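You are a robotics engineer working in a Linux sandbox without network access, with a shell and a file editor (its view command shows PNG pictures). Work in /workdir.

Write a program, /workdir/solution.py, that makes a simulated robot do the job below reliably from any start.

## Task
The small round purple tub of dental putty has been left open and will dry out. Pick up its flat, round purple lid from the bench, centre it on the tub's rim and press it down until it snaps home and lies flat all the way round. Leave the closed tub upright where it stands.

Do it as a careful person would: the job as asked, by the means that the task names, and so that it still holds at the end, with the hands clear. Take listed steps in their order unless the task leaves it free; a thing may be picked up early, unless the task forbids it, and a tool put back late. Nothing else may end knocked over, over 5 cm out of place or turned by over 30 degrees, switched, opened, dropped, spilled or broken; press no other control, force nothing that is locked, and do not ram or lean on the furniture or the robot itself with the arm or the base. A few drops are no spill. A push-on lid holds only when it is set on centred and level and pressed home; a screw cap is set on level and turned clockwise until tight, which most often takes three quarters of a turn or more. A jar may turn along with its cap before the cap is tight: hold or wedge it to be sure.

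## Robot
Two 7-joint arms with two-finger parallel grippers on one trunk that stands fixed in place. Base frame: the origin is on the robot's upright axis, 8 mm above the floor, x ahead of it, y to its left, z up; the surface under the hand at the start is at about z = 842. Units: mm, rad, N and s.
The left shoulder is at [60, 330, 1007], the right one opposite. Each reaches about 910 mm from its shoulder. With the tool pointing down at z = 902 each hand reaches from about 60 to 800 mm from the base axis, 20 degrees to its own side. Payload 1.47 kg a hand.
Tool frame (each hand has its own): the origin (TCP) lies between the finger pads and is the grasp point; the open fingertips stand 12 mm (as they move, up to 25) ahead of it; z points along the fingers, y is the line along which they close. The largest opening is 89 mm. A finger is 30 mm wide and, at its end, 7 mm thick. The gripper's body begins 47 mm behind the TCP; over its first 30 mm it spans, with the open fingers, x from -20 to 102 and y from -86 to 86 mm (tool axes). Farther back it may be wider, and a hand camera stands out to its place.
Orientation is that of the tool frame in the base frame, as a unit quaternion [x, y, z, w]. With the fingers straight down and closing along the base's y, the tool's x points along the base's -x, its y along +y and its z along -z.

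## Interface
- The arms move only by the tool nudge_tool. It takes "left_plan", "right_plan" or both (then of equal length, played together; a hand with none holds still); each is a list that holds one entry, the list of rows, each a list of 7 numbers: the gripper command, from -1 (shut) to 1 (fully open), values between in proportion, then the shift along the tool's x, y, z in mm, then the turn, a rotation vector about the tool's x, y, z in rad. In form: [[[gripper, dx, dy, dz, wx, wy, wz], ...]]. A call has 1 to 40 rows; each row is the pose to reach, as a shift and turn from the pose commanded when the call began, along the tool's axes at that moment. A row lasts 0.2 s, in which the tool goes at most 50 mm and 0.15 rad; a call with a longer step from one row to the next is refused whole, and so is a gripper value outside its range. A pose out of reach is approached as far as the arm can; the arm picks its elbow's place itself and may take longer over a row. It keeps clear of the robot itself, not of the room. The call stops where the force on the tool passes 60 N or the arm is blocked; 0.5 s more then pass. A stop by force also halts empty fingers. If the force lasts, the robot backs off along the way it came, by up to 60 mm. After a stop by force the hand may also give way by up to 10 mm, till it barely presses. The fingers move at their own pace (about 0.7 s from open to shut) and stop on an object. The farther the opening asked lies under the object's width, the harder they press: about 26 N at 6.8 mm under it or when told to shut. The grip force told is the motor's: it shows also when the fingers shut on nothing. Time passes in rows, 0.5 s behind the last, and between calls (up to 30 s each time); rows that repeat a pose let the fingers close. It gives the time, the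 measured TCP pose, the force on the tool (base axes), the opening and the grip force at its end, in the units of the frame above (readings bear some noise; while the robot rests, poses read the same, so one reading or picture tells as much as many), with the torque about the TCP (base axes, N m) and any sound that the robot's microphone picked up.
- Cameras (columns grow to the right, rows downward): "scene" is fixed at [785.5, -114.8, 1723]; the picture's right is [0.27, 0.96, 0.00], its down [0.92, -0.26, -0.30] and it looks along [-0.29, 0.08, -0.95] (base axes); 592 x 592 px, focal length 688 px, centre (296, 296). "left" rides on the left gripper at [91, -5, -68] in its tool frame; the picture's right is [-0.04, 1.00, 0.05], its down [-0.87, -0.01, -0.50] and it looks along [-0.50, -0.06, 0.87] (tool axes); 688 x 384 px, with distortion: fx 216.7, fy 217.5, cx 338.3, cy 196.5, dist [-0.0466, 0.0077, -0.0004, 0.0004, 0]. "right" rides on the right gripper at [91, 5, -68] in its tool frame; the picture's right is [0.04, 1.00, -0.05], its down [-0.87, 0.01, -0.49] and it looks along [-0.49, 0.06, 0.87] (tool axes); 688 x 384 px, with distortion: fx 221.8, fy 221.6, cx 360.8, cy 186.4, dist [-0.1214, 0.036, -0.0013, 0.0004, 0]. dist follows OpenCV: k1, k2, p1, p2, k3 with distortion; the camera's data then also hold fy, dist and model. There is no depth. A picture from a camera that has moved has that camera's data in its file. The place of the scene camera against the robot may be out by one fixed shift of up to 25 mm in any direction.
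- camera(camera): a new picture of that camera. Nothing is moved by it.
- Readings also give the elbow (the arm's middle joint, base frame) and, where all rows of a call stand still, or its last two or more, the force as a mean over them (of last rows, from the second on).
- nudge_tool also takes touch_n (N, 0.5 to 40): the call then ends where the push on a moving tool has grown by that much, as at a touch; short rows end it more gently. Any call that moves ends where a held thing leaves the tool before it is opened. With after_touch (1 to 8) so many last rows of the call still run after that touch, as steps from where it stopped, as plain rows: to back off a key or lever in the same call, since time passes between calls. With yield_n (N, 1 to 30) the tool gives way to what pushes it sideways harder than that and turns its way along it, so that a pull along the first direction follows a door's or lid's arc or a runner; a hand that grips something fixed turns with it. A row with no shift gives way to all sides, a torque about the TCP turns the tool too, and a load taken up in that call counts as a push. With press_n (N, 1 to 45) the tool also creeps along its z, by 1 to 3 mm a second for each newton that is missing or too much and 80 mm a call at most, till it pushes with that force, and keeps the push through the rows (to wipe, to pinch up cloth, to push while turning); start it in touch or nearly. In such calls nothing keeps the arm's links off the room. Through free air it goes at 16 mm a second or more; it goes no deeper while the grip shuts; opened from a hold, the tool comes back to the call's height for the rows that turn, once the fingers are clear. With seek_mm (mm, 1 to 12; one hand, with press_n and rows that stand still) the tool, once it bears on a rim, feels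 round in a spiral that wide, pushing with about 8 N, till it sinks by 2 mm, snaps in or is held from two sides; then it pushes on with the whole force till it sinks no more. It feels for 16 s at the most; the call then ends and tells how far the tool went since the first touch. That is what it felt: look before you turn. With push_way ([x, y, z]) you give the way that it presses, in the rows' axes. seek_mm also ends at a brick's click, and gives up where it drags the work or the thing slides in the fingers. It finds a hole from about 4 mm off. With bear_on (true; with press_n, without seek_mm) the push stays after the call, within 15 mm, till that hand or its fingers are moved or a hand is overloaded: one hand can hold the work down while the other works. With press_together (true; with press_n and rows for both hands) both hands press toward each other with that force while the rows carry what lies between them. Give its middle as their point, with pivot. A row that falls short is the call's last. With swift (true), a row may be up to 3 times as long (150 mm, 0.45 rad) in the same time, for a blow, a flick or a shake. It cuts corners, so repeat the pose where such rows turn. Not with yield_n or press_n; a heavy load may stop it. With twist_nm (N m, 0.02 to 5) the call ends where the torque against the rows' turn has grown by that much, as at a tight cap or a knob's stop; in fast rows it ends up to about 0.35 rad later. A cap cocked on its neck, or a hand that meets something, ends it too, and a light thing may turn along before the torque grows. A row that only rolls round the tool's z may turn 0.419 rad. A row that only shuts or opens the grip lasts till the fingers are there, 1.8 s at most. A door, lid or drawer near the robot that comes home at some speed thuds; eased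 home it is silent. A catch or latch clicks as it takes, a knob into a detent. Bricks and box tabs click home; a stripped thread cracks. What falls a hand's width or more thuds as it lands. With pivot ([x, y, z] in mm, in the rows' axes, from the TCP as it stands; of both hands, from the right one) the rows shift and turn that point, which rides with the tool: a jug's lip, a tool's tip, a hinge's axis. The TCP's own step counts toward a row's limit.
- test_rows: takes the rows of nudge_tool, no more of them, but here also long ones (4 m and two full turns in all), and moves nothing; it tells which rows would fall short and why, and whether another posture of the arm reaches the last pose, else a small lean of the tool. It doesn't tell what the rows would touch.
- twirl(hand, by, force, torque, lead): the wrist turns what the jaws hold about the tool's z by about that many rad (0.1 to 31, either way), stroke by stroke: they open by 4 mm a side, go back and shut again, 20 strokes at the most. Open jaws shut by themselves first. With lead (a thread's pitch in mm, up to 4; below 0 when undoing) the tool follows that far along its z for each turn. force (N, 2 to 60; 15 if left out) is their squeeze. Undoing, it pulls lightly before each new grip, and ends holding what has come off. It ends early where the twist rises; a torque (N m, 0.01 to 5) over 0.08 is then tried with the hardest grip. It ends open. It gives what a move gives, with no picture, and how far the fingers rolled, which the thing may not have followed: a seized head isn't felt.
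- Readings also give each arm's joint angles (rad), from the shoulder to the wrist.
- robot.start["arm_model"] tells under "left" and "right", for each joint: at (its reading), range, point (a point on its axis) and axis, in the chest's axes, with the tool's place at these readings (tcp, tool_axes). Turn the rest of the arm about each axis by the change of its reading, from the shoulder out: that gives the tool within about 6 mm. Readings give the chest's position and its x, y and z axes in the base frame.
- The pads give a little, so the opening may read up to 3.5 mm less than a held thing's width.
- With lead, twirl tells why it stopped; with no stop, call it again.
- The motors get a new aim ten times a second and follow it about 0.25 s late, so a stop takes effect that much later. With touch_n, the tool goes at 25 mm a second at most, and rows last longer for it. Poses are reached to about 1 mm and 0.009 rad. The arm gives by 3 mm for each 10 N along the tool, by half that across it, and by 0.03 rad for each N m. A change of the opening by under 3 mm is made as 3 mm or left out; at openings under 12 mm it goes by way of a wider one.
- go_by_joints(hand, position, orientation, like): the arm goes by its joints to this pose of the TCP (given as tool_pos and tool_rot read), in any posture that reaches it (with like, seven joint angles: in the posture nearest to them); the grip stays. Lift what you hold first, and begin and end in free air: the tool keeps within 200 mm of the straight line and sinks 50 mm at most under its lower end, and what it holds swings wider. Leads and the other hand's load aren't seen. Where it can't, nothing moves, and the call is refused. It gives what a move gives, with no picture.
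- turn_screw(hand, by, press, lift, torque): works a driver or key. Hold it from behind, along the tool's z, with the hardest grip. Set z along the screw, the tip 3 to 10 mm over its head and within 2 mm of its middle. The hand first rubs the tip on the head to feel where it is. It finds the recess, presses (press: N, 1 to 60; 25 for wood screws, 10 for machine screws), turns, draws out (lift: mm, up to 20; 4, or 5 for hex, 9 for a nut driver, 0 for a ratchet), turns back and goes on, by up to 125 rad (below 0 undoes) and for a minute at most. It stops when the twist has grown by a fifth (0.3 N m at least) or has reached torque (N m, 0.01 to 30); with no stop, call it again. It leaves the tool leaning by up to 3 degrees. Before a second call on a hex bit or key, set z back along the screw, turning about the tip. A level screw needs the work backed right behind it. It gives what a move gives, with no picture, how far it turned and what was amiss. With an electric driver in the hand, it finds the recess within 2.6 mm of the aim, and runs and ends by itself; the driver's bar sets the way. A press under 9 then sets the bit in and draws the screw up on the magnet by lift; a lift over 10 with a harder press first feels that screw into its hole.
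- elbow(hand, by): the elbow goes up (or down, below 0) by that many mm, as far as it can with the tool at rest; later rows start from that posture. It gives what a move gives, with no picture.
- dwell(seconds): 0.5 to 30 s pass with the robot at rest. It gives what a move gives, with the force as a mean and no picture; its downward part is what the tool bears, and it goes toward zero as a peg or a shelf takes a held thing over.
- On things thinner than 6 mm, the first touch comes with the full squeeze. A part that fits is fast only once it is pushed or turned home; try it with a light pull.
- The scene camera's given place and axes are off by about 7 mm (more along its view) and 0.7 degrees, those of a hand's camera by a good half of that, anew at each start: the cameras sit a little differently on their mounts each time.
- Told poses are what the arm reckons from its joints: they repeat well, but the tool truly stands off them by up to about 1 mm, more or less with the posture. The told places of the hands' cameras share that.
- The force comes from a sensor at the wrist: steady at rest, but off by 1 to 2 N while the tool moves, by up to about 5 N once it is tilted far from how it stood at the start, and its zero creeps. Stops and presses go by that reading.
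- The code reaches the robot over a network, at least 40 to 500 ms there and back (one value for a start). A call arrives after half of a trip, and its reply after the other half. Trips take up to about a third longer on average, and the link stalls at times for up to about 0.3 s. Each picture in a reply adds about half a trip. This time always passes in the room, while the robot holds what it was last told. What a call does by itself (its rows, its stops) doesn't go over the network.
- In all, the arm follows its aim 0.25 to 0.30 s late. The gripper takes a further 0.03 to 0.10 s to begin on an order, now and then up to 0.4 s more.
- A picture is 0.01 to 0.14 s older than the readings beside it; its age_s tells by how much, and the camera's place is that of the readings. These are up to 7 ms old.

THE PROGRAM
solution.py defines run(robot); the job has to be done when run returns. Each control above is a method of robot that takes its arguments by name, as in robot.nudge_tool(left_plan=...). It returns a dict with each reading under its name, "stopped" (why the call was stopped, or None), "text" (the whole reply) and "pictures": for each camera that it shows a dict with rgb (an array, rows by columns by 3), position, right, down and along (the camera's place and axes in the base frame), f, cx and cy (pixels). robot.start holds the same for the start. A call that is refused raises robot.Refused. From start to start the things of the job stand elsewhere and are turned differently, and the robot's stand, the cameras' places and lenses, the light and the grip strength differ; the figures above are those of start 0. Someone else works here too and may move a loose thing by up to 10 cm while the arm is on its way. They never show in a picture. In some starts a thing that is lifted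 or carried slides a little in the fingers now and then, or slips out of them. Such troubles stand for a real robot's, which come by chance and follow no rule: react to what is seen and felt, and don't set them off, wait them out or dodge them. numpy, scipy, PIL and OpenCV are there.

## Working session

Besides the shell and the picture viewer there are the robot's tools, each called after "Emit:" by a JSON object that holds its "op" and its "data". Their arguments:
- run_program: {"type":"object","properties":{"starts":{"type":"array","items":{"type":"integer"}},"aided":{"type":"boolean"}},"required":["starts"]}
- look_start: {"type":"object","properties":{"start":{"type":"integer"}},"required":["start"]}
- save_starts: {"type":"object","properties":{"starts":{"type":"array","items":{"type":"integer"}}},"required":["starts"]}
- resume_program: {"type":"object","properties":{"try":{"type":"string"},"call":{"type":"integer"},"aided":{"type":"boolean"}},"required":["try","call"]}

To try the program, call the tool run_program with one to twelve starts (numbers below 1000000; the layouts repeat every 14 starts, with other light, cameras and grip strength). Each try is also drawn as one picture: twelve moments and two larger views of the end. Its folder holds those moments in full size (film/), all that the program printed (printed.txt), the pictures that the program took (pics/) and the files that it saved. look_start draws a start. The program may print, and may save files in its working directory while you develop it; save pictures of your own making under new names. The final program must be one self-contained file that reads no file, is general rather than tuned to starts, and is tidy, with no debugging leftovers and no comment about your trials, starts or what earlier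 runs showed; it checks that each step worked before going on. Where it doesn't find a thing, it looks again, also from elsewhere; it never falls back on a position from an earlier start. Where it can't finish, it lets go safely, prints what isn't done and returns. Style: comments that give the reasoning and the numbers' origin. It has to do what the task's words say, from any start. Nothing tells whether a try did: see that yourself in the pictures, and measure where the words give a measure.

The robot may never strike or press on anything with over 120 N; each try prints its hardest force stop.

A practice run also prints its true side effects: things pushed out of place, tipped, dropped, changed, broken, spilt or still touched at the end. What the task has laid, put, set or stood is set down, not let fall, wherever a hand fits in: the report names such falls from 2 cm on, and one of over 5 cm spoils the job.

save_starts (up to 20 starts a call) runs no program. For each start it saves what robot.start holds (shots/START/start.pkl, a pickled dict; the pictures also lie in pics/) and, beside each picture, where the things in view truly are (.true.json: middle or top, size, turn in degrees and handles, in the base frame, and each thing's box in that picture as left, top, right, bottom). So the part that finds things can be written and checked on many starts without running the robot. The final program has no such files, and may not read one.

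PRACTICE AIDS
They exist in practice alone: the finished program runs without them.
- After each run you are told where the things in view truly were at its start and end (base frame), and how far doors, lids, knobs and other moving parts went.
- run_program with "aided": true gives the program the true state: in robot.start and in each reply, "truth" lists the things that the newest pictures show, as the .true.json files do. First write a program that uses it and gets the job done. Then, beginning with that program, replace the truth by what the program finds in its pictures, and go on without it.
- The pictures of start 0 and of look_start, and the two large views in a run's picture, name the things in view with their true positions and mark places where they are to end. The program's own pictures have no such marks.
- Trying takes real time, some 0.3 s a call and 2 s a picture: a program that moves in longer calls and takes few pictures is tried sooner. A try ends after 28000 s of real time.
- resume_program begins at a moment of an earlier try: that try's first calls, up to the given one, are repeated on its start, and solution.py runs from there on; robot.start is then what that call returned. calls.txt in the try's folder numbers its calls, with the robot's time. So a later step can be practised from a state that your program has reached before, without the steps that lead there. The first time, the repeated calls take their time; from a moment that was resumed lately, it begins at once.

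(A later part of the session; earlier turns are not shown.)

```bash
cd /workdir && cat dev/main.py
```

```text
"""Close the purple putty tub: pick up its lid, centre it on the rim and press it home.

Lid and tub lie beyond the reach of a hand that points straight down, so the hand leans forward
with its camera on top. The camera then looks almost straight down on the fingertips, and the
lowest corners of the two pads pinch the lid. Lid and tub are measured with that one camera in one
attitude, so its errors cancel when the one is set on the other.

Units: mm, rad, N. Places are in the base frame; a thing's place is the middle of its underside.
"""
from typing import NamedTuple

import cv2
import numpy as np
from scipy import ndimage
from scipy.optimize import least_squares
from scipy.spatial import cKDTree
from scipy.spatial.transform import Rotation

UP = np.array([0.0, 0.0, 1.0])

# Nominal shapes, as (height, radius) of the lower and the upper edge of the outline; the lid is
# 54 x 6 with rounded edges, the tub 52 x 32 and tapered. Their true scale is found by parallax.
LID = np.array([[0.5, 27.0], [4.5, 27.0]])
TUB = np.array([[0.0, 21.5], [32.0, 26.0]])
LID_THICKNESS = 6.0
# Their log(blue / green) lies 0.25 to 0.9 over the bench's. These thresholds suit, in turn, plain
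# light, lilac surroundings and a face that is washed out by glare.
PLAIN_PURPLE, DEEP_PURPLE, PALE_PURPLE = 0.14, 0.28, 0.08
BENCH_Z = 842.0       # from the robot's description; only a first guess, good to 2 cm

MAX_OPENING = 89.0
OPEN = 66.0           # leaves 6 mm on either side of the lid
PINCH = 44.0          # 6.8 mm or more under the lid's width gives the full grip
CLEARANCE = 10.0      # the lid travels this far over the rim, so a slip is a fall of under 5 cm
TOUCH = 3.0           # just over the 1 to 2 N that the force sensor is off in motion
PRELOAD = 16.0        # the first part of a press; with touch_n's 40 N on top it stays under 60 N
CENTRED = 1.0         # poses are reached to about 1 mm, so less cannot be asked
SEATED = 2.0          # the lid finds its seat from up to about 2.5 mm off
ATTEMPTS = 12         # enough even if every other carry ends in a slip

# From here, midway between the arms and short of everything on the bench, a hand camera sees the
# whole work area, and its own fingers against the bare front strip of the bench.
LOOKOUT = np.array([480.0, 20.0, 1035.0])
LOOKOUT_TILT = np.radians(58)

# Arm geometry, from robot.start["arm_model"].
FLANGE = 247.0        # from the TCP back to the axis of joint 6
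WRIST_OFFSET = 76.0   # from the tool's axis sideways to that joint
MAX_STRETCH = 638.0   # from the shoulder to that joint; the straight arm measures 649
# The arm's give under a load on the leaning fingertips, from force and pose readings: they swing
# about a point this far above them at the shoulder, by 1 mm/N when they are this far from it.
SWING_HEIGHT = 175.0
SOFT_REACH = 760.0


class Setback(Exception):
    """A step did not work; the job can go on after a fresh look."""


class DeadEnd(Exception):
    """The job cannot be finished."""


class Sighting(NamedTuple):
    place: np.ndarray
    eye: np.ndarray
    support: float    # share of the way round, as far as it is in the picture, that fits the shape
    wall: float       # share of those points that lie on the wall rather than on the top edge


def unit(vectors):
    return vectors / (np.linalg.norm(vectors, axis=-1, keepdims=True) + 1e-9)


def ahead(heading):
    return np.array([np.cos(heading), np.sin(heading), 0.0])


def at_height(point, z):
    return np.array([point[0], point[1], z])


def apart(a, b):
    """Distance as seen from above."""
    return float(np.hypot(a[0] - b[0], a[1] - b[1]))


def bearing(start, end):
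    return float(np.arctan2(end[1] - start[1], end[0] - start[0]))


def tool_axes(heading, tilt):
    """Fingers leaning by tilt from straight down toward heading, with the camera on top."""
    z = np.sin(tilt) * ahead(heading) - np.cos(tilt) * UP
    x = np.cos(tilt) * ahead(heading) + np.sin(tilt) * UP
    return np.column_stack([x, np.cross(z, x), z])


def finger_corner(opening):
    """The point between the pads' lowest corners, in tool axes.

    The 30 mm wide fingers swing on 55 mm links: their tips stand 12 mm ahead of the TCP when wide
    open and up to 25 mm when nearly shut.
    """
    return np.array([-15.0, 0.0, np.sqrt(55.0 ** 2 - (opening / 2 - 9.0) ** 2) - 30.0])


GRIP_POINT = finger_corner(2 * LID[1, 1])
PRESS_POINT = finger_corner(0.0)


def by_parallax(first, second):
    """The place and the true scale of a thing seen twice, or None if it has moved in between.

    One picture cannot tell a larger thing from a nearer one; the camera's known step can.
    """
    step = second.eye - first.eye
    seen_step = (first.place - first.eye) - (second.place - second.eye)
    scale = np.clip(step @ seen_step / (seen_step @ seen_step + 1e-9), 0.92, 1.08)
    if np.linalg.norm(step - scale * seen_step) > 4.0:
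        return None
    scale -= np.clip(scale - 1.0, -0.01, 0.01)    # so short a step is itself only good to 1 %
    return second.eye + scale * (second.place - second.eye), scale


class View:
    """One picture from a hand camera, and what can be measured in it."""

    def __init__(self, picture, shift):
        self.rgb = np.asarray(picture["rgb"], np.float32)
        self.eye = np.asarray(picture["position"], float) + shift
        self.axes = np.array([picture[name] for name in ("right", "down", "along")], float)
        self.focal = picture["f"]
        # The told centre counts from the picture's corner, array indices from a pixel's middle.
        self.lens = np.array([[self.focal, 0.0, picture["cx"] - 0.5],
                              [0.0, picture.get("fy", self.focal), picture["cy"] - 0.5],
                              [0.0, 0.0, 1.0]])
        self.distortion = np.asarray(picture.get("dist", np.zeros(5)), float)
        # Log ratios of red and of blue to green ignore brightness. The grey bench fills most of
        # the picture's brighter part, so taking off the median there removes the colour cast.
        self.log = np.log(cv2.GaussianBlur(self.rgb, (0, 0), 1.0) + 8.0)
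        ratios = self.log[..., ::2] - self.log[..., 1:2]
        bright = self.log[..., 1] >= np.percentile(self.log[..., 1], 40)
        self.red, self.blue = np.moveaxis(ratios - np.median(ratios[bright], axis=0), 2, 0)

    def pixels(self, points):
        local = (np.reshape(points, (-1, 3)) - self.eye) @ self.axes.T
        zero = np.zeros(3)
        return cv2.projectPoints(local, zero, zero, self.lens, self.distortion)[0][:, 0]

    def shows(self, pixels):
        """Which pixels lie far enough inside the picture to find an edge there."""
        return np.all((pixels > 6) & (pixels < np.array(self.rgb.shape[1::-1]) - 7), axis=1)

    def rays(self, pixels):
        flat = cv2.undistortPointsIter(np.asarray(pixels, float).reshape(-1, 1, 2), self.lens,
                                       self.distortion, None, None,
                                       (cv2.TERM_CRITERIA_COUNT, 30, 0))[:, 0]
        return np.column_stack([flat, np.ones(len(flat))]) @ self.axes

    def on_plane(self, rays, z):
        return self.eye[:2] + rays[:, :2] * (z - self.eye[2]) / rays[:, 2:]

    def colours_across(self, pixels, normals, steps):
        at = pixels[:, None] + steps[:, None] * normals[:, None]
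        return np.stack([ndimage.map_coordinates(channel, [at[..., 1], at[..., 0]], order=1,
                                                 mode="nearest")
                         for channel in np.moveaxis(self.rgb, 2, 0)], axis=-1)

    def purple(self, level):
        """Where blue exceeds green by level, and red by a good part of that: not blue, not pink."""
        mask = (self.blue > level) & (self.red > 0.3 * self.blue) & (self.red < self.blue)
        return ndimage.binary_opening(ndimage.binary_fill_holes(mask), iterations=2)

    def outlines(self, level):
        """For each purple patch, the rays through its edge, found to a fraction of a pixel."""
        steps = np.arange(-6.0, 4.0, 0.1)
        for contour in cv2.findContours(self.purple(level).astype(np.uint8), cv2.RETR_EXTERNAL,
                                        cv2.CHAIN_APPROX_NONE)[0]:
            if cv2.contourArea(contour) < 100:    # the lid covers 250 px and more from the lookout
                continue
            line = ndimage.gaussian_filter1d(contour[:, 0].astype(float), 2.5, axis=0, mode="wrap")
            outward = unit(np.roll(line, -2, 0) - np.roll(line, 2, 0))[:, ::-1] * [-1, 1]
            # The edge lies where the colour passes fastest from the inner to the outer one.
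            colours = self.colours_across(line, outward, steps)
            change = colours[:, -15:].mean(1) - colours[:, :15].mean(1)
            slope = ndimage.gaussian_filter(np.einsum("nsc,nc->ns", colours, change), (1, 6),
                                            order=(0, 1), mode=("wrap", "nearest"))
            edge = line + steps[slope.argmax(1), None] * outward
            rays = self.rays(edge)
            usable = self.shows(edge) & (rays[:, 2] < -0.2)
            if usable.sum() >= 30:
                yield rays[usable]

    def gaps(self, rays, shape, place):
        """By how many pixels each ray passes outside the shape's outline, and its top edge."""
        heights, radii = np.linspace(shape[0], shape[1], 17).T
        depths = (place[2] + heights - self.eye[2]) / rays[:, 2:]
        offsets = self.eye[:2] + depths[..., None] * rays[:, None, :2] - place[:2]
        gaps = (np.linalg.norm(offsets, axis=2) - radii) / depths * self.focal
        return gaps.min(1), gaps[:, -1]

    def misfit(self, rays, shape, place):
        """Where the wall lies in shadow the top edge is the sharper one, so either may be seen."""
        outline, top = self.gaps(rays, shape, place)
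        return np.where(abs(outline) < abs(top), outline, top)

    def guesses(self, rays, shape, z):
        """Places at which the shape's top edge would run through a stretch of the outline.

        Stretches of a third of the way round still work where lid and tub overlap in the picture.
        """
        height, radius = shape[1]
        points = self.on_plane(rays, z + height)
        spacing = np.median(np.linalg.norm(np.diff(points, axis=0), axis=1))
        count = int(np.clip(2 * np.pi * radius / 3 / spacing, 12, len(points)))
        for first in range(0, len(points), count // 4):
            arc = np.roll(points, -first, 0)[:count]
            centre = np.linalg.lstsq(np.column_stack([2 * arc, np.ones(count)]),
                                     (arc ** 2).sum(1), rcond=None)[0][:2]
            farther = radius / np.linalg.norm(arc - centre, axis=1).mean()
            if 0.85 < farther < 1.15:
                yield self.eye + farther * (at_height(centre, z + height) - self.eye) - height * UP

    def fit(self, rays, shape, place):
        for noise in (1.0, 0.3):    # px; the second pass all but ignores what is not this thing
            place = least_squares(lambda p: self.misfit(rays, shape, p), place, loss="cauchy",
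                                  f_scale=noise).x
        rays = rays[abs(self.misfit(rays, shape, place)) < 0.8]
        (height, radius), sector = shape[1], 2 * np.pi / 24
        around = self.on_plane(rays, place[2] + height) - place[:2]
        fitting = np.isin(np.arange(24), np.arctan2(around[:, 1], around[:, 0]) // sector % 24)
        # A narrow lens cuts off the near side of a lid at the fingers; up to a third is let off.
        shown = self.shows(self.pixels([place + height * UP + radius * ahead((index + 0.5) * sector)
                                        for index in range(24)]))
        support = np.sum(fitting & shown) / max(shown.sum(), 16)
        on_wall = self.gaps(rays, shape, place)[1] > 1.5
        return Sighting(place, self.eye, support, on_wall.sum() / max(len(rays), 1))

    def find(self, shape, z, slack=12.0, wall=0.0):
        """The best sighting of a level, purple shape whose underside is within slack of z, or None.

        Taken for each other, lid and tub would seem over 20 mm too high or too low; the usual
        slack is about half of that.
        """
        found = []
        for level in (PLAIN_PURPLE, DEEP_PURPLE, PALE_PURPLE):
            for rays in self.outlines(level):
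                guesses = sorted(self.guesses(rays, shape, z),
                                 key=lambda p: -np.sum(abs(self.misfit(rays, shape, p)) < 1.0))
                for guess in [p for p in guesses if abs(p[2] - z) < slack + 5.0][:3]:
                    seen = self.fit(rays, shape, guess)
                    if abs(seen.place[2] - z) < slack and seen.support >= 0.6 and seen.wall >= wall:
                        found.append(seen)
            if any(seen.support > 0.9 for seen in found):
                break
        return max(found, key=lambda seen: seen.support, default=None)

    def purple_beside(self, shape, place, level):
        """Rays through the edge of whatever else is purple within 80 mm of that shape."""
        rays = np.vstack([np.empty((0, 3)), *self.outlines(level)])
        near = np.linalg.norm(self.on_plane(rays, place[2]) - place[:2], axis=1) < 80
        return rays[near & (self.gaps(rays, shape, place)[0] > 2.0)]

    def find_leaning(self, lid_shape, tub_shape, tub):
        """(place, slope) of a lid that leans against the tub's rim, or None."""
        rays = self.purple_beside(tub_shape, tub, PLAIN_PURPLE)
        if len(rays) < 50:
            return None

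        def misfit(pose):
            # In axes that slope with the lid, it is a level shape like any other.
            axes = tool_axes(*pose[3:]) * [1, -1, -1]
            return self.gaps(rays @ axes, lid_shape, self.eye + (pose[:3] - self.eye) @ axes)[0]

        def propped(heading, slope):
            foot = tub - (tub_shape[1, 1] + tub_shape[1, 0] / np.tan(slope)) * ahead(heading)
            middle = foot + lid_shape[1, 1] * tool_axes(heading, slope)[:, 0]
            return np.array([*middle, heading, slope])

        # Under 36 degrees a 54 mm lid no longer reaches from the bench to the 32 mm high rim.
        guess = min((propped(heading, slope) for heading in np.radians(np.arange(-90, 91, 6))
                     for slope in np.radians(np.arange(36, 88, 4))),
                    key=lambda pose: np.median(abs(misfit(pose))))
        leeway = np.array([2.0, 2.0, 1.0, 0.05, 0.05])
        pose = least_squares(lambda p: np.append(misfit(p), (p - guess) / leeway), guess,
                             loss="soft_l1", x_scale=leeway).x
        fits = np.median(abs(misfit(pose))) < 0.8 and np.linalg.norm(pose[:3] - guess[:3]) < 12
        return (pose[:3], pose[4]) if fits and pose[4] > np.radians(33) else None


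class Clutter:
    """Everything but bare bench, lid and tub, as points on the bench's plane.

    A tall thing is thereby drawn out away from the camera, which errs on the safe side.
    """

    def __init__(self, view, bench_z, hand_outline):
< truncated lines 300-531 >
... infinite if it is out of reach.

        The line from the lookout was seen to be free, so that heading is preferred. One unit of
        cost is 30 degrees off it, 30 mm nearer to a straight arm or 15 mm too little room.
        """
        seen_free = bearing(LOOKOUT - [60, 0, 0], target)
        options = [(np.inf, seen_free)]
        for swing in np.radians(np.arange(-70, 71, 5)):
            heading = seen_free + swing
            axes = tool_axes(heading, tilt)
            flange = target - axes @ (GRIP_POINT + [0, 0, FLANGE])
            inward = axes[:, :2] @ axes[:, :2].T @ (hand.shoulder - flange)
            wrist = flange + WRIST_OFFSET * unit(inward)
            stretch = np.linalg.norm(wrist - hand.shoulder)
            if stretch > MAX_STRETCH or abs(heading) > np.radians(75):
                continue
            # The gripper is 86 mm wide to a side; the forearm gets more, for posts that lean.
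            body = np.linspace(target - 50 * ahead(heading), flange, 5)
            forearm = np.linspace(wrist, (wrist + hand.shoulder) / 2, 8)
            lacking = [95 - self.clutter.room(body, large_only=True),
                       115 - self.clutter.room(forearm, large_only=True)]
            if target[2] < self.rim_z - 10:    # down among the small things, and beside the tub
                fingers = [target + along * ahead(heading) + side * (OPEN / 2 + 4) * axes[:, 1]
                           for along in (-35, -15, 0, 15) for side in (-1, 1)]
                lacking += [3 * (12 - self.clutter.room(fingers)),
                            6 * (TUB[1, 1] + 12 - min(apart(p, self.tub) for p in fingers))]
            options.append(((swing / np.radians(30)) ** 2 + (max(0, stretch - 590) / 30) ** 2
                            + np.sum((np.maximum(lacking, 0) / 15) ** 2), heading))
        return min(options)

    def plan(self, hands):
        """The hand, tilt and heading with which to pick up the lid.

        The lid stays level only if the tilt is kept up to the tub. More tilt reaches farther but
        brings the gripper's body nearer to the bench. A hand that reaches the lid alone comes
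        last: it can only fetch the lid for the other one.
        """
        options = []
        for hand in hands:
            for degrees, dislike in ((40, 0.3), (45, 0.0), (50, 0.7), (55, 4.0)):
                tilt = np.radians(degrees)
                at_lid, heading = self.best_heading(hand, self.lid, tilt)
                at_tub, _ = self.best_heading(hand, at_height(self.tub, self.rim_z), tilt)
                change = 0.0 if hand is self.hand else 3.0
                options.append((dislike + change + at_lid + min(at_tub, 30.0), hand, tilt, heading))
        cost, hand, tilt, heading = min(options, key=lambda option: option[0])
        if cost == np.inf:
            raise DeadEnd("the lid is out of reach")
        return hand, tilt, heading

    def choose_hand(self):
        """Tilt and heading for the pick. A hand that takes over looks with its own camera first."""
        hand, tilt, heading = self.plan([self.hand] if self.lid_is_on_tub else self.hands)
        if hand is not self.hand:
            self.hand.move(LOOKOUT, 0.0, LOOKOUT_TILT)
            self.hand.park()
            self.hand = hand
            self.survey()
            _, tilt, heading = self.plan([hand])
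        return tilt, heading

    def sight_lid(self):
        seen = self.find_lid(self.hand.look())
        if not seen or apart(seen.place, self.lid) > 20:
            raise Setback("the lid is no longer where it was")
        self.lid = seen.place
        return seen

    def approach_lid(self, tilt, heading):
        """Come in over the lid, high enough to clear the tub, and measure its size on the way."""
        slanted = None
        if apart(self.lid, self.tub) > 90:    # any nearer, and a slanted view merges their outlines
            self.hand.move(self.lid - 50 * ahead(heading) + 95 * UP, heading, tilt)
            slanted = self.sight_lid()
        self.hand.move(self.lid + (self.carry_z - self.bench_z) * UP, heading, tilt)
        from_above = self.sight_lid()
        if slanted:
            measured = by_parallax(slanted, from_above)
            if not measured:
                raise Setback("the lid has moved")
            self.lid, scale = measured
            self.lid_shape = self.lid_shape * scale

    def pick_up(self):
        """Pinch the lid across its middle, with the pads' corners level with its underside."""
        hand, on_tub = self.hand, self.lid_is_on_tub
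        lid_z = self.lid[2]    # as seen before the fingers' shadows fall on its edge
        for _ in range(3):
            touched = hand.lower(at_height(self.lid, self.rim_z + 1 if on_tub else lid_z - 10))
            seen = self.sight_lid()
            too_high = hand.place(finger_corner(OPEN))[2] - lid_z
            down = on_tub or (touched and abs(too_high) < LID_THICKNESS)
            # A corner covers 6 mm of the lid's edge less what it is off along the heading.
            if down and apart(hand.place(), self.lid) < 1.8:
                break
            hand.move(hand.place() + 14 * UP)
        else:
            raise Setback("the fingers do not get down beside the lid")
        if not on_tub:
            # Touch tells the bench's height better than sight: make the camera agree with it.
            sight = seen.eye - hand.place()
            hand.camera_shift = hand.camera_shift + hand.axes.T @ sight * too_high / sight[2]
            self.bench_z = lid_z + too_high
        hand.set_fingers(PINCH)
        if not hand.holds_lid:
            raise Setback("the fingers missed the lid")
        # A lid that lies against the tub is drawn away as it rises, lest it catch on the wall.
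        away = 0.0 if on_tub else max(0.0, 72.0 - apart(self.lid, self.tub))
        hand.move(at_height(hand.place() + away * unit(self.lid - self.tub), self.carry_z))

    def held_lid(self, over_tub):
        """Where the lid in the fingers is now; it may have slid. Over the tub it must hide it."""
        view = self.hand.look()
        seen = view.find(self.lid_shape, self.hand.place()[2], 8.0)
        if not seen or not self.hand.holds_lid or apart(seen.place, self.hand.place()) > 12:
            raise Setback("the lid does not sit level in the fingers")
        if over_tub:
            beside = view.purple_beside(self.lid_shape, seen.place, DEEP_PURPLE)
            if np.sum(~self.hand.on_pads(view, beside)) > 20:    # the pads mirror the lid's colour
                raise Setback("the tub is no longer under the lid")
        return seen.place

    def sight_tub(self, short, heading):
        """Look at the tub over the held lid, from that far short of it."""
        self.hand.move(at_height(self.tub, self.carry_z) - short * ahead(heading), heading)
        seen = self.hand.look().find(self.tub_shape, self.bench_z, 9.0)
        return seen if seen and apart(seen.place, self.hand.place()) > 12 else None

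    def tub_came_along(self):
        """A light pull after a press of unknown outcome: a lid that is home lifts the tub with it.

        The tub is then not to be seen when the lid is drawn aside, and is set back in its place.
        """
        if self.sight_tub(42, self.hand.heading):
            return False
        self.hand.move(at_height(self.lid, self.carry_z))
        return self.hand.lower(at_height(self.lid, self.rim_z - 9))

    def approach_tub(self):
        """Carry the lid up to the tub, and measure the tub just before the lid would hide it."""
        for _ in range(4):
            cost, heading = self.best_heading(self.hand, at_height(self.tub, self.rim_z),
                                              self.hand.tilt)
            if cost == np.inf:
                raise Setback("the tub is out of reach with this grip")
            # Between them these three stops show all places within 10 cm of the expected one.
            first = (self.sight_tub(105, heading) or self.sight_tub(170, heading)
                     or self.sight_tub(20, heading))
            if not first:
                raise Setback("the tub is no longer where it was")
            moved = apart(first.place, self.tub) > 20
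            self.tub = first.place
            second = None if moved else self.sight_tub(60, heading)
            measured = second and by_parallax(first, second)
            if measured:
                self.tub, scale = measured
                self.tub_shape = self.tub_shape * scale
                return
        raise Setback("the tub could not be measured")

    def set_on(self):
        """Set the lid down centred on the rim, and let go of it."""
        hand = self.hand
        hand.move(hand.place() + at_height(self.tub, self.carry_z) - self.held_lid(over_tub=False))
        for tries_left in (3, 2, 1, 0):
            off = self.held_lid(over_tub=True) - self.tub
            if not hand.lower(at_height(hand.place() - off, self.rim_z - 9)):
                raise Setback("the lid did not meet the rim")
            if apart(self.held_lid(over_tub=True), self.tub) < CENTRED or not tries_left:
                break
            hand.move(hand.place() + 6 * UP)
        hand.set_fingers(OPEN)
        hand.move(at_height(hand.place(), self.rim_z + 22))
        seen = self.find_lid_on_tub(hand.look())
        if not seen or apart(seen.place, self.tub) > SEATED:
            raise Setback("the lid does not lie centred on the rim")
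        self.lid = seen.place

    def press_home(self):
        """Press on the lid's middle with the shut fingertips until it is heard to snap."""
        hand = self.hand
        hand.set_fingers(0.0)
        self.pressed = True
        for force in (30.0, 44.0, 51.0):    # push fits take up to about 42 N
            top = self.lid + LID_THICKNESS * UP
            hand.move(top + 8 * UP, point=PRESS_POINT)
            if not hand.lower(top - 10 * UP, PRESS_POINT):
                raise Setback("the fingertips did not meet the lid")
            hand.push(force)
            hand.move(top + 25 * UP - 45 * ahead(hand.heading), point=PRESS_POINT)
            seen = self.find_lid_on_tub(hand.look())
            if not seen:
                raise Setback("the lid does not lie flat on the tub")
            self.lid = seen.place
            if hand.heard_snap:
                return
        raise Setback("the lid did not snap")

    def put_aside(self, tilt):
        """Lay the held lid on a free spot that both hands reach at any tilt."""
        hand = self.hand
        spots = [np.array([x, y, self.carry_z]) for x in (640, 600) for y in (20, -30, 70)]
        spot = max(spots, key=lambda p: min(self.clutter.room(p), apart(p, self.tub) - 30, 110))
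        hand.move(at_height(hand.place(), self.carry_z))
        hand.move(spot, self.best_heading(hand, spot, tilt)[1], tilt)
        hand.lower(at_height(spot, self.bench_z - 10))
        hand.set_fingers(OPEN)

    def lay_flat(self, place, slope):
        """Take a leaning lid across its level diameter, turn it level and lay it down."""
        hand, heading, tilt = self.hand, bearing(place, self.tub), np.radians(55)
        hand.move(place + 35 * UP, heading, tilt)
        hand.lower(place - 7 * UP)    # so that the pads reach well past its middle
        hand.set_fingers(PINCH)
        if not hand.holds_lid:
            raise Setback("the fingers missed the leaning lid")
        hand.move(hand.place() - 70 * ahead(heading) + 8 * UP)
        self.put_aside(max(tilt - slope, np.radians(5)))

    def let_go(self):
        """End up with open, empty fingers above lid and tub, without dropping anything."""
        hand = self.hand
        if hand.holds_lid:
            try:
                self.put_aside(hand.tilt)
            except Setback:
                if hand.holds_lid:
                    hand.lower(at_height(hand.place(), self.bench_z - 10))
        if hand.asked_opening == PINCH:
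            hand.set_fingers(OPEN)
        hand.move(at_height(hand.place(), max(hand.place()[2], self.rim_z + 45)))
        hand.set_fingers(OPEN)

    def look_again(self):
        """A new picture; if it shows the tub, the tub's place is brought up to date."""
        view = self.hand.look()
        seen = view.find(self.tub_shape, self.bench_z, 6.0)    # a lid on it would seem 10 mm high
        if seen:
            self.tub = seen.place
        return view

    def look_round_tub(self):
        """The lid after a slip at the rim. If it leans against the tub, it is laid flat first."""
        hand = self.hand
        hand.move(self.tub - 110 * ahead(hand.heading) + 80 * UP)
        view = self.look_again()
        leaning = view.find_leaning(self.lid_shape, self.tub_shape, self.tub)
        if leaning:
            self.lay_flat(*leaning)
            self.let_go()
            view = hand.look()
        seen = self.find_lid(view)
        if not seen:    # on the tub or behind it, the lid stands out only from right above
            hand.move(at_height(self.tub, self.rim_z + 30))
            seen = self.find_lid(hand.look())
        return seen

    def start_over(self):
        """After a setback: free the hand and look for the lid, first right under it."""
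        self.let_go()
        seen = None
        if self.lid is not None:
            seen = self.find_lid(self.look_again())
            if not seen and apart(self.hand.place(), self.tub) < 80:
                seen = self.look_round_tub()
        if seen:
            self.lid = seen.place
        else:
            self.survey()

    def close_tub(self):
        """The whole job; after a setback it is taken up again from wherever the lid then lies."""
        for hand in reversed(self.hands):
            hand.park()
        for attempt in range(ATTEMPTS):
            try:
                if attempt:
                    self.start_over()
                else:
                    self.survey()
                self.approach_lid(*self.choose_hand())
                self.pick_up()
                if self.pressed and self.lid_is_on_tub and self.tub_came_along():
                    self.hand.set_fingers(OPEN)
                    return
                self.approach_tub()
                self.set_on()
                self.press_home()
                return
            except Setback as setback:
                print(f"Setback: {setback}.")
        raise DeadEnd(f"it did not work in {ATTEMPTS} attempts")

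    def withdraw(self):
        self.let_go()
        self.hand.move(LOOKOUT, 0.0, LOOKOUT_TILT)


def run(robot):
    job = Job(robot)
    try:
        job.close_tub()
        print("The lid has snapped home and lies flat on the tub.")
    except (DeadEnd, Setback, robot.Refused) as reason:
        print(f"Not done: the lid is not pressed home on the tub, because {reason}.")
    try:
        job.withdraw()
    except (Setback, robot.Refused) as reason:
        print(f"Not done: the hand is not drawn back, because {reason}.")
```

```bash
cd /workdir && cat dev/dbg.py dev/x8.py dev/t7.py dev/vw.py dev/ed.py dev/sm.py; ls runs/028_start23 | head -100
```

```text
np.set_printoptions(precision=1,suppress=True,linewidth=250)
def _log(*a):
    with open('log.txt','a') as f: print(*a,file=f)
_play=Hand.play
def play(s,rows,**k):
    import sys
    _play(s,rows,**k); n=s.reply
    ex=[l for l in n['text'].split('\n') if not l.startswith(('left_','right_','chest','clock','right joints','left joints','stops so'))]
    _log(f"{n['clock']:6.1f}",s.side[0],sys._getframe(2).f_code.co_name,sys._getframe(1).f_code.co_name,s.place(PRESS_POINT if s.asked_opening==0 else GRIP_POINT),np.degrees([s.heading,s.tilt]),'F',s.reading('wrist_force'),'op',s.reading('opening'),'q',n[s.side+'_joint angles'],str(ex)[:230] if ex else '')
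Hand.play=play
_find=View.find
def find(s,shape,z,*a,**k):
    r=_find(s,shape,z,*a,**k)
    _log('      find','lid' if shape[1,0]<10 else 'tub',round(z,1),r and (r.place,round(float(r.support),2),round(float(r.wall),2)),'r',round(shape[1,1],2))
    return r
View.find=find
_look=Hand.look; _n=[0]
def look(s):
    import pickle
    v=_look(s); _n[0]+=1; _log('      look',_n[0])
    pickle.dump(dict(pic=dict(rgb=v.rgb.astype(np.uint8),position=v.eye,right=v.axes[0],down=v.axes[1],along=v.axes[2],f=v.focal,fy=v.lens[1,1],cx=v.lens[0,2]+.5,cy=v.lens[1,2]+.5,dist=v.distortion),side=s.side,reply={k:x for k,x in s.reply.items() if k!='pictures'},shift=s.camera_shift),open(f'v{_n[0]:02d}.pkl','wb'))
    return v
Hand.look=look
ATTEMPTS=25
_so2=Job.set_on; _D=[(12,0),(5,0),(21,0),(0,9),(-8,0),(2.5,0),(40,0)]
def so2(s):
    if _D:
        a,b=_D.pop(0); h=s.hand.heading
        s.hand.move(at_height(s.tub,s.carry_z)-a*ahead(h)+b*ahead(h+np.pi/2)); s.hand.set_fingers(OPEN); raise Setback(f'test {a} {b}')
    _so2(s)
Job.set_on=so2
import sys; sys.path.insert(0,'dev')
from main import *; from mont import *
ims=[]
for f in sys.argv[1:]:
    d=load(f); v=View(d['pic'],0); r=d['reply']; z=r[d['side']+'_tool_pos'][2]-33
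    l=v.find(LID,z,22)
    rays=np.vstack([np.empty((0,3)),*v.outlines(.14)]); g=v.gaps(rays,LID,l.place)[0]
    px=v.pixels(v.eye+rays*100); c=v.pixels(l.place)[0].astype(int)
    S=3; im=cv2.resize(d['pic']['rgb'],None,fx=S,fy=S,interpolation=cv2.INTER_CUBIC)
    for p,gg in zip(px,g): cv2.circle(im,tuple(((p+.5)*S).astype(int).tolist()),1,(255,0,0) if gg>2 else (0,255,0),-1)
    ims.append(np.ascontiguousarray(cv2.getRectSubPix(im,(720,600),(float(c[0]*S),float(c[1]*S)))))
mont(ims,2,'dev/m0.png')
import sys; sys.path.insert(0,'dev')
from mont import *
mont([load(f)['pic']['rgb'] for f in sys.argv[1:]],2,'dev/m0.png')
s=open('/workdir/dev/main.py').read()
def rep(a,b):
    global s
    assert s.count(a)==1,(s.count(a),a)
    s=s.replace(a,b); open('/workdir/dev/main.py','w').write(s)
import sys,re,numpy as np
for run in sys.argv[1:]:
    L=open(run+'/log.txt').read().split('\n'); out=[]
    for l in L:
        m=re.match(r'\s*([\d.]+) (\w) (\w+) (\w+) \[([^\]]*)\] \[([^\]]*)\]',l)
        if not m: continue
        k=m[3]+'.'+m[4]; hd=' '.join(str(round(float(x))) for x in m[6].split())
        if k=='pick_up.lower': out.append(f'P({m[2]} {hd})')
        if k=='set_on.lower': out.append(f'S({hd})')
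        if k=='press_home.lower': out.append('press')
        if k=='survey.move': out.append('sv')
        if k=='put_aside.lower': out.append('aside')
        if 'snap' in l: out.append('SNAP')
        if 'left the tool' in l: out.append('SLIP:'+m[3])
        for w in ('thud','blocked','reach','short'):
            if w in l: out.append(w.upper())
    sup=[float(x) for x in re.findall(r'\]\), ([\d.]+),',' '.join(L))]
    print(run[5:],' '.join(out),'minsup',min(sup),'none',sum(' None r' in l for l in L))
calls.txt
film
film.png
log.txt
pics
printed.txt
solution.py
v01.pkl
v02.pkl
v03.pkl
v04.pkl
v05.pkl
v06.pkl
v07.pkl
v08.pkl
v09.pkl
v10.pkl
v11.pkl
v12.pkl
v13.pkl
v14.pkl
v15.pkl
v16.pkl
v17.pkl
v18.pkl
v19.pkl
v20.pkl
v21.pkl
v22.pkl
v23.pkl
v24.pkl
v25.pkl
v26.pkl
v27.pkl
v28.pkl
v29.pkl
v30.pkl
v31.pkl
v32.pkl
v33.pkl
v34.pkl
v35.pkl
v36.pkl
v37.pkl
v38.pkl
v39.pkl
v40.pkl
v41.pkl
v42.pkl
v43.pkl
v44.pkl
v45.pkl
v46.pkl
v47.pkl
v48.pkl
v49.pkl
v50.pkl
v51.pkl
v52.pkl
v53.pkl
v54.pkl
v55.pkl
v56.pkl
v57.pkl
v58.pkl
v59.pkl
v60.pkl
v61.pkl
v62.pkl
v63.pkl
v64.pkl
v65.pkl
v66.pkl
v67.pkl
v68.pkl
v69.pkl
v70.pkl
v71.pkl
v72.pkl
v73.pkl
v74.pkl
v75.pkl
v76.pkl
v77.pkl
v78.pkl
v79.pkl
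v80.pkl
v81.pkl
v82.pkl
v83.pkl
v84.pkl
v85.pkl
v86.pkl
v87.pkl
```

```bash
cd /workdir && sed -n 296,535p dev/main.py
```

```text
    """

    def __init__(self, view, bench_z, hand_outline):
        light = view.log.mean(2)
        # Things have sharp edges or are half as bright as the bench; glare and shadows are soft.
        mask = (ndimage.morphological_gradient(light, 3) > 0.17) | (light < np.median(light) - 0.7)
        blind = ndimage.binary_opening(view.rgb.mean(2) < 8, iterations=3)    # outside the lens
        mask &= ~ndimage.binary_dilation(view.purple(0.2) | blind, iterations=10)
        mask = ndimage.binary_closing(mask, iterations=4).astype(np.uint8)    # joins thin frames
        own_hand = view.on_plane(hand_outline - view.eye, bench_z).astype(np.float32)
        nowhere = np.full((1, 2), 1e4)
        every, large = [nowhere], [nowhere]
        for contour in cv2.findContours(mask, cv2.RETR_LIST, cv2.CHAIN_APPROX_NONE)[0]:
            rays = view.rays(contour)
            points = view.on_plane(rays[rays[:, 2] < -0.2], bench_z)
            points = [p for p in points.tolist()
                      if p[0] > view.eye[0] and cv2.pointPolygonTest(own_hand, tuple(p), False) < 0]
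            if len(points) >= 12:
                every.append(points)
                if np.ptp(points, axis=0).max() > 70:    # what is smaller passes under the hand
                    large.append(points)
        self.every, self.large = cKDTree(np.vstack(every)), cKDTree(np.vstack(large))

    def room(self, points, large_only=False):
        tree = self.large if large_only else self.every
        return tree.query(np.reshape(points, (-1, 3))[:, :2])[0].min()


class Hand:
    """One arm with its gripper and camera."""

    def __init__(self, robot, side):
        self.robot, self.side = robot, side
        self.sign = 1 if side == "left" else -1
        self.reply = robot.start
        self.asked_opening = OPEN
        self.heading, self.tilt = np.pi, 0.0
        self.camera_shift = None
        self.heard_snap = False
        self.shoulder = (np.array(robot.start["arm_model"][side]["point"][1])
                         @ robot.start["chest axes"] + robot.start["chest position"])

    def reading(self, name):
        return np.array(self.reply[f"{self.side}_{name}"], float)

    @property
    def axes(self):
        return Rotation.from_quat(self.reading("tool_rot")).as_matrix()

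    def place(self, point=GRIP_POINT):
        return self.reading("tool_pos") + np.asarray(point) @ self.axes.T

    @property
    def holds_lid(self):
        """Empty fingers reach the opening asked; the lid keeps them about 10 mm from it."""
        return self.asked_opening == PINCH and PINCH + 3 < self.reading("opening") < OPEN - 6

    def play(self, rows, **stops):
        grip = 2 * self.asked_opening / MAX_OPENING - 1.0
        plan = [[[grip, *map(float, row)] for row in rows]]
        self.reply = self.robot.nudge_tool(**{f"{self.side}_plan": plan}, **stops)
        self.heard_snap |= "snap" in str(self.reply.get("heard"))

    def set_fingers(self, opening):
        self.asked_opening = opening
        self.play(np.zeros((4, 6)))

    def move(self, target, heading=None, tilt=None, point=GRIP_POINT):
        """Take that point of the tool to target through free air, easing in and out."""
        self.heading = self.heading if heading is None else heading
        self.tilt = self.tilt if tilt is None else tilt
        axes = tool_axes(self.heading, self.tilt)
        shift = self.axes.T @ (target - axes @ point - self.reading("tool_pos"))
        turn = Rotation.from_matrix(self.axes.T @ axes).as_rotvec()
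        # Easing makes the longest row 1.6 times the mean, which stays under 50 mm and 0.15 rad.
        pace = 12.0 if self.holds_lid else 25.0    # mm a row; a lid that slips is not flung
        count = int(min(40, 2 + max(np.linalg.norm(shift) / pace, np.linalg.norm(turn) / 0.08)))
        shares = (1 - np.cos(np.linspace(0, np.pi, count + 1)[1:])) / 2
        self.play(np.outer(shares, [*shift, *turn]))
        if self.asked_opening == PINCH and not self.holds_lid:
            raise Setback("the lid has slipped out of the fingers")
        if self.reply["stopped"] or np.linalg.norm(self.place(point) - target) > 8.0:
            raise Setback(f"the {self.side} hand fell short: {self.reply['stopped'] or 'no reach'}")

    def lower(self, target, point=GRIP_POINT):
        """Line up over target, then sink toward it at 7 mm/s. Tells whether something was met."""
        start = self.place(point)
        count = int(np.clip((start[2] - target[2]) / 1.4, 2, 40))
        path = np.linspace(at_height(target, start[2]), target, count) - start
        self.play(np.column_stack([path @ self.axes, np.zeros((count, 3))]), touch_n=TOUCH)
        return self.reply["stopped"] is not None

    def park(self):
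        """Wait beside the trunk, out of the other arm's way, with the camera facing ahead."""
        spot = np.array([300.0, 400.0 * self.sign, 1100.0])
        facing_back = self.heading == np.pi
        self.move(spot, np.pi if facing_back else 0.0, 0.0, point=np.zeros(3))
        if facing_back:
            # Half a turn, the way that takes the last joint toward the middle of its range.
            roll = np.pi * self.sign * np.sign(self.reading("joint angles")[6])
            self.play(np.outer(np.linspace(0, 1, 10)[1:], [0, 0, 0, 0, 0, roll]))
            self.heading = 0.0

    def look(self):
        shift = np.zeros(3) if self.camera_shift is None else self.axes @ self.camera_shift
        return View(self.robot.camera(camera=self.side)["pictures"][self.side], shift)

    def calibrate(self):
        """Find by how much the camera sits off its told place, from where it sees the fingers."""
        view = self.look()
        opening = self.reading("opening")
        inner, tip = opening / 2 + 0.5, finger_corner(opening)[2] - 0.4
        # The edges of a 30 x 7 mm fingertip that stand out against the bench, short of its corners.
        edges = np.array([[(-15, inner, tip - 25), (-15, inner, tip - 3)],
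                          [(-12, inner, tip), (12, inner, tip)],
                          [(15, inner + 3, tip), (15, inner + 6, tip)],
                          [(15, inner + 7, tip - 2), (15, inner + 7, tip - 10)]])
        edges = np.concatenate([edges, edges[:, ::-1] * [1, -1, 1]])
        points = np.concatenate([np.linspace(a, b, 10) for a, b in edges])
        along = np.repeat(unit(edges[:, 1] - edges[:, 0]), 10, axis=0)

        def misfit(shift, seen, outward, shown):
            return ((view.pixels(self.place(points - shift)) - seen) * outward).sum(1)[shown]

        shift = np.zeros(3)
        for search in (22, 12, 6, 3):    # px; at the fingers a mm is about 2 px
            expected = view.pixels(self.place(points - shift))
            outward = unit(view.pixels(self.place(points + along - shift)) - expected)
            outward = outward[:, ::-1] * [1, -1]
            steps = np.arange(-search, search, 0.1)
            light = view.colours_across(expected, outward, steps).mean(2)
            slope = ndimage.gaussian_filter1d(light, 7, axis=1, order=1, mode="nearest")
            seen = expected + steps[slope.argmax(1), None] * outward
            fit = least_squares(misfit, shift, args=(seen, outward, view.shows(expected)),
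                                loss="soft_l1", f_scale=0.3)
            shift = fit.x
        # A poor fit is worse than none, since the told place is itself good to about 4 mm.
        self.camera_shift = shift if np.mean(abs(fit.fun) < 1.0) > 0.65 else np.zeros(3)

    def outline(self):
        """A polygon that covers the open fingers and their links, as the camera sees them."""
        half = np.array([(18, OPEN / 2 + 12, 24), (18, 70, -25), (18, 105, -60)])
        return self.place(np.vstack([half, half[::-1] * [1, -1, 1]]))

    def on_pads(self, view, rays):
        """Which rays end on the pads' inner faces (30 mm wide, with 4 mm to spare)."""
        eye, rays = (view.eye - self.reading("tool_pos")) @ self.axes, rays @ self.axes
        sideways = np.sign(rays[:, 1:2]) * self.reading("opening") / 2 - eye[1]
        hits = eye + rays * sideways / rays[:, 1:2]
        return (abs(hits[:, 0]) < 15 + 4) & (hits[:, 2] < GRIP_POINT[2] + 4)

    def push(self, force):
        """From a touch, press down with that force and ease off again.

        Under load the fingertips yield up and outward, so a push aimed straight down would shove
        the tub across the bench, as would the sudden release after a stop by force. The aim
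        therefore goes against the way they yield, and comes back along the same line.
        """
        outward = at_height(self.place(PRESS_POINT) - self.shoulder, 0.0)
        reach = np.linalg.norm(outward)
        yields = (reach / SOFT_REACH) ** 2 * (UP + SWING_HEIGHT / reach * unit(outward))
        preload = [*(-PRELOAD * yields @ self.axes), 0.0, 0.0, 0.0]
        before = self.reading("wrist_force")[2]
        self.play(np.outer(np.linspace(0, 1, 5)[1:], preload))
        felt = self.reading("wrist_force")[2] - before
        if felt < PRELOAD / 3:
            raise Setback("the lid does not bear the fingertips")
        # The arm gives like a spring, so the force felt now tells how much deeper to aim.
        deepest = force / felt - 1.0
        depths = [*np.linspace(0, deepest, 15)[1:], deepest, *np.linspace(deepest, -1.2, 18)]
        self.play(np.outer(depths, preload), touch_n=40.0)    # a guard, short of the stop at 60 N


class Job:
    """The steps of the task, and what is known of the bench."""

    def __init__(self, robot):
        self.hands = [Hand(robot, "left"), Hand(robot, "right")]
        self.hand = self.hands[0]
        self.lid_shape, self.tub_shape = LID, TUB
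        self.lid = self.tub = self.clutter = None
        self.bench_z = BENCH_Z
        self.pressed = False

    @property
    def rim_z(self):
        return self.bench_z + self.tub_shape[1, 0]

    @property
    def carry_z(self):
        return self.rim_z + CLEARANCE

    @property
    def lid_is_on_tub(self):
        return self.lid[2] > (self.bench_z + self.rim_z) / 2

    def find_lid_on_tub(self, view):
        """The lid lying level on the rim. Taken for the lid, the bare rim would seem 9 mm lower."""
        return view.find(self.lid_shape, self.rim_z + 2, 6.0)

    def find_lid(self, view):
        return view.find(self.lid_shape, self.bench_z) or self.find_lid_on_tub(view)

    def find_tub(self, view):
        if self.tub is None:    # until the bench's height is known, only a wall tells tub from lid
            return view.find(self.tub_shape, self.bench_z, 35.0, wall=0.15)
        return view.find(self.tub_shape, self.bench_z)

    def search(self, name, find, overview):
        """A thing's place; if the overview does not show it, look to the sides and from nearer."""
        seen = find(overview)
        for step, heading in (([-30, 0, 0], 0.5), ([-30, 0, 0], -0.5), ([130, 40, -60], 0.0),
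                              ([250, 60, -70], 0.0), ([250, -80, -70], -0.5)):
            if not seen:
                self.hand.move(LOOKOUT + step, heading)
                seen = find(self.hand.look())
        if not seen:
            raise DeadEnd(f"the {name} is nowhere to be seen")
        return seen.place

    def survey(self):
        """Find the tub, the obstacles and the lid from the lookout."""
        hand, first_time = self.hand, self.tub is None
        hand.move(LOOKOUT, 0.0, LOOKOUT_TILT)
        if hand.camera_shift is None:
            hand.calibrate()
        overview, hand_outline = hand.look(), hand.outline()
        self.tub = self.search("tub", self.find_tub, overview)
        if first_time:
            self.bench_z = self.tub[2]
        self.clutter = Clutter(overview, self.bench_z, hand_outline)
        self.lid = self.search("lid", self.find_lid, overview)

    def best_heading(self, hand, target, tilt):
        """(cost, heading) for working at target; the cost is infinite if it is out of reach.

        The line from the lookout was seen to be free, so that heading is preferred. One unit of
        cost is 30 degrees off it, 30 mm nearer to a straight arm or 15 mm too little room.
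        """
        seen_free = bearing(LOOKOUT - [60, 0, 0], target)
```

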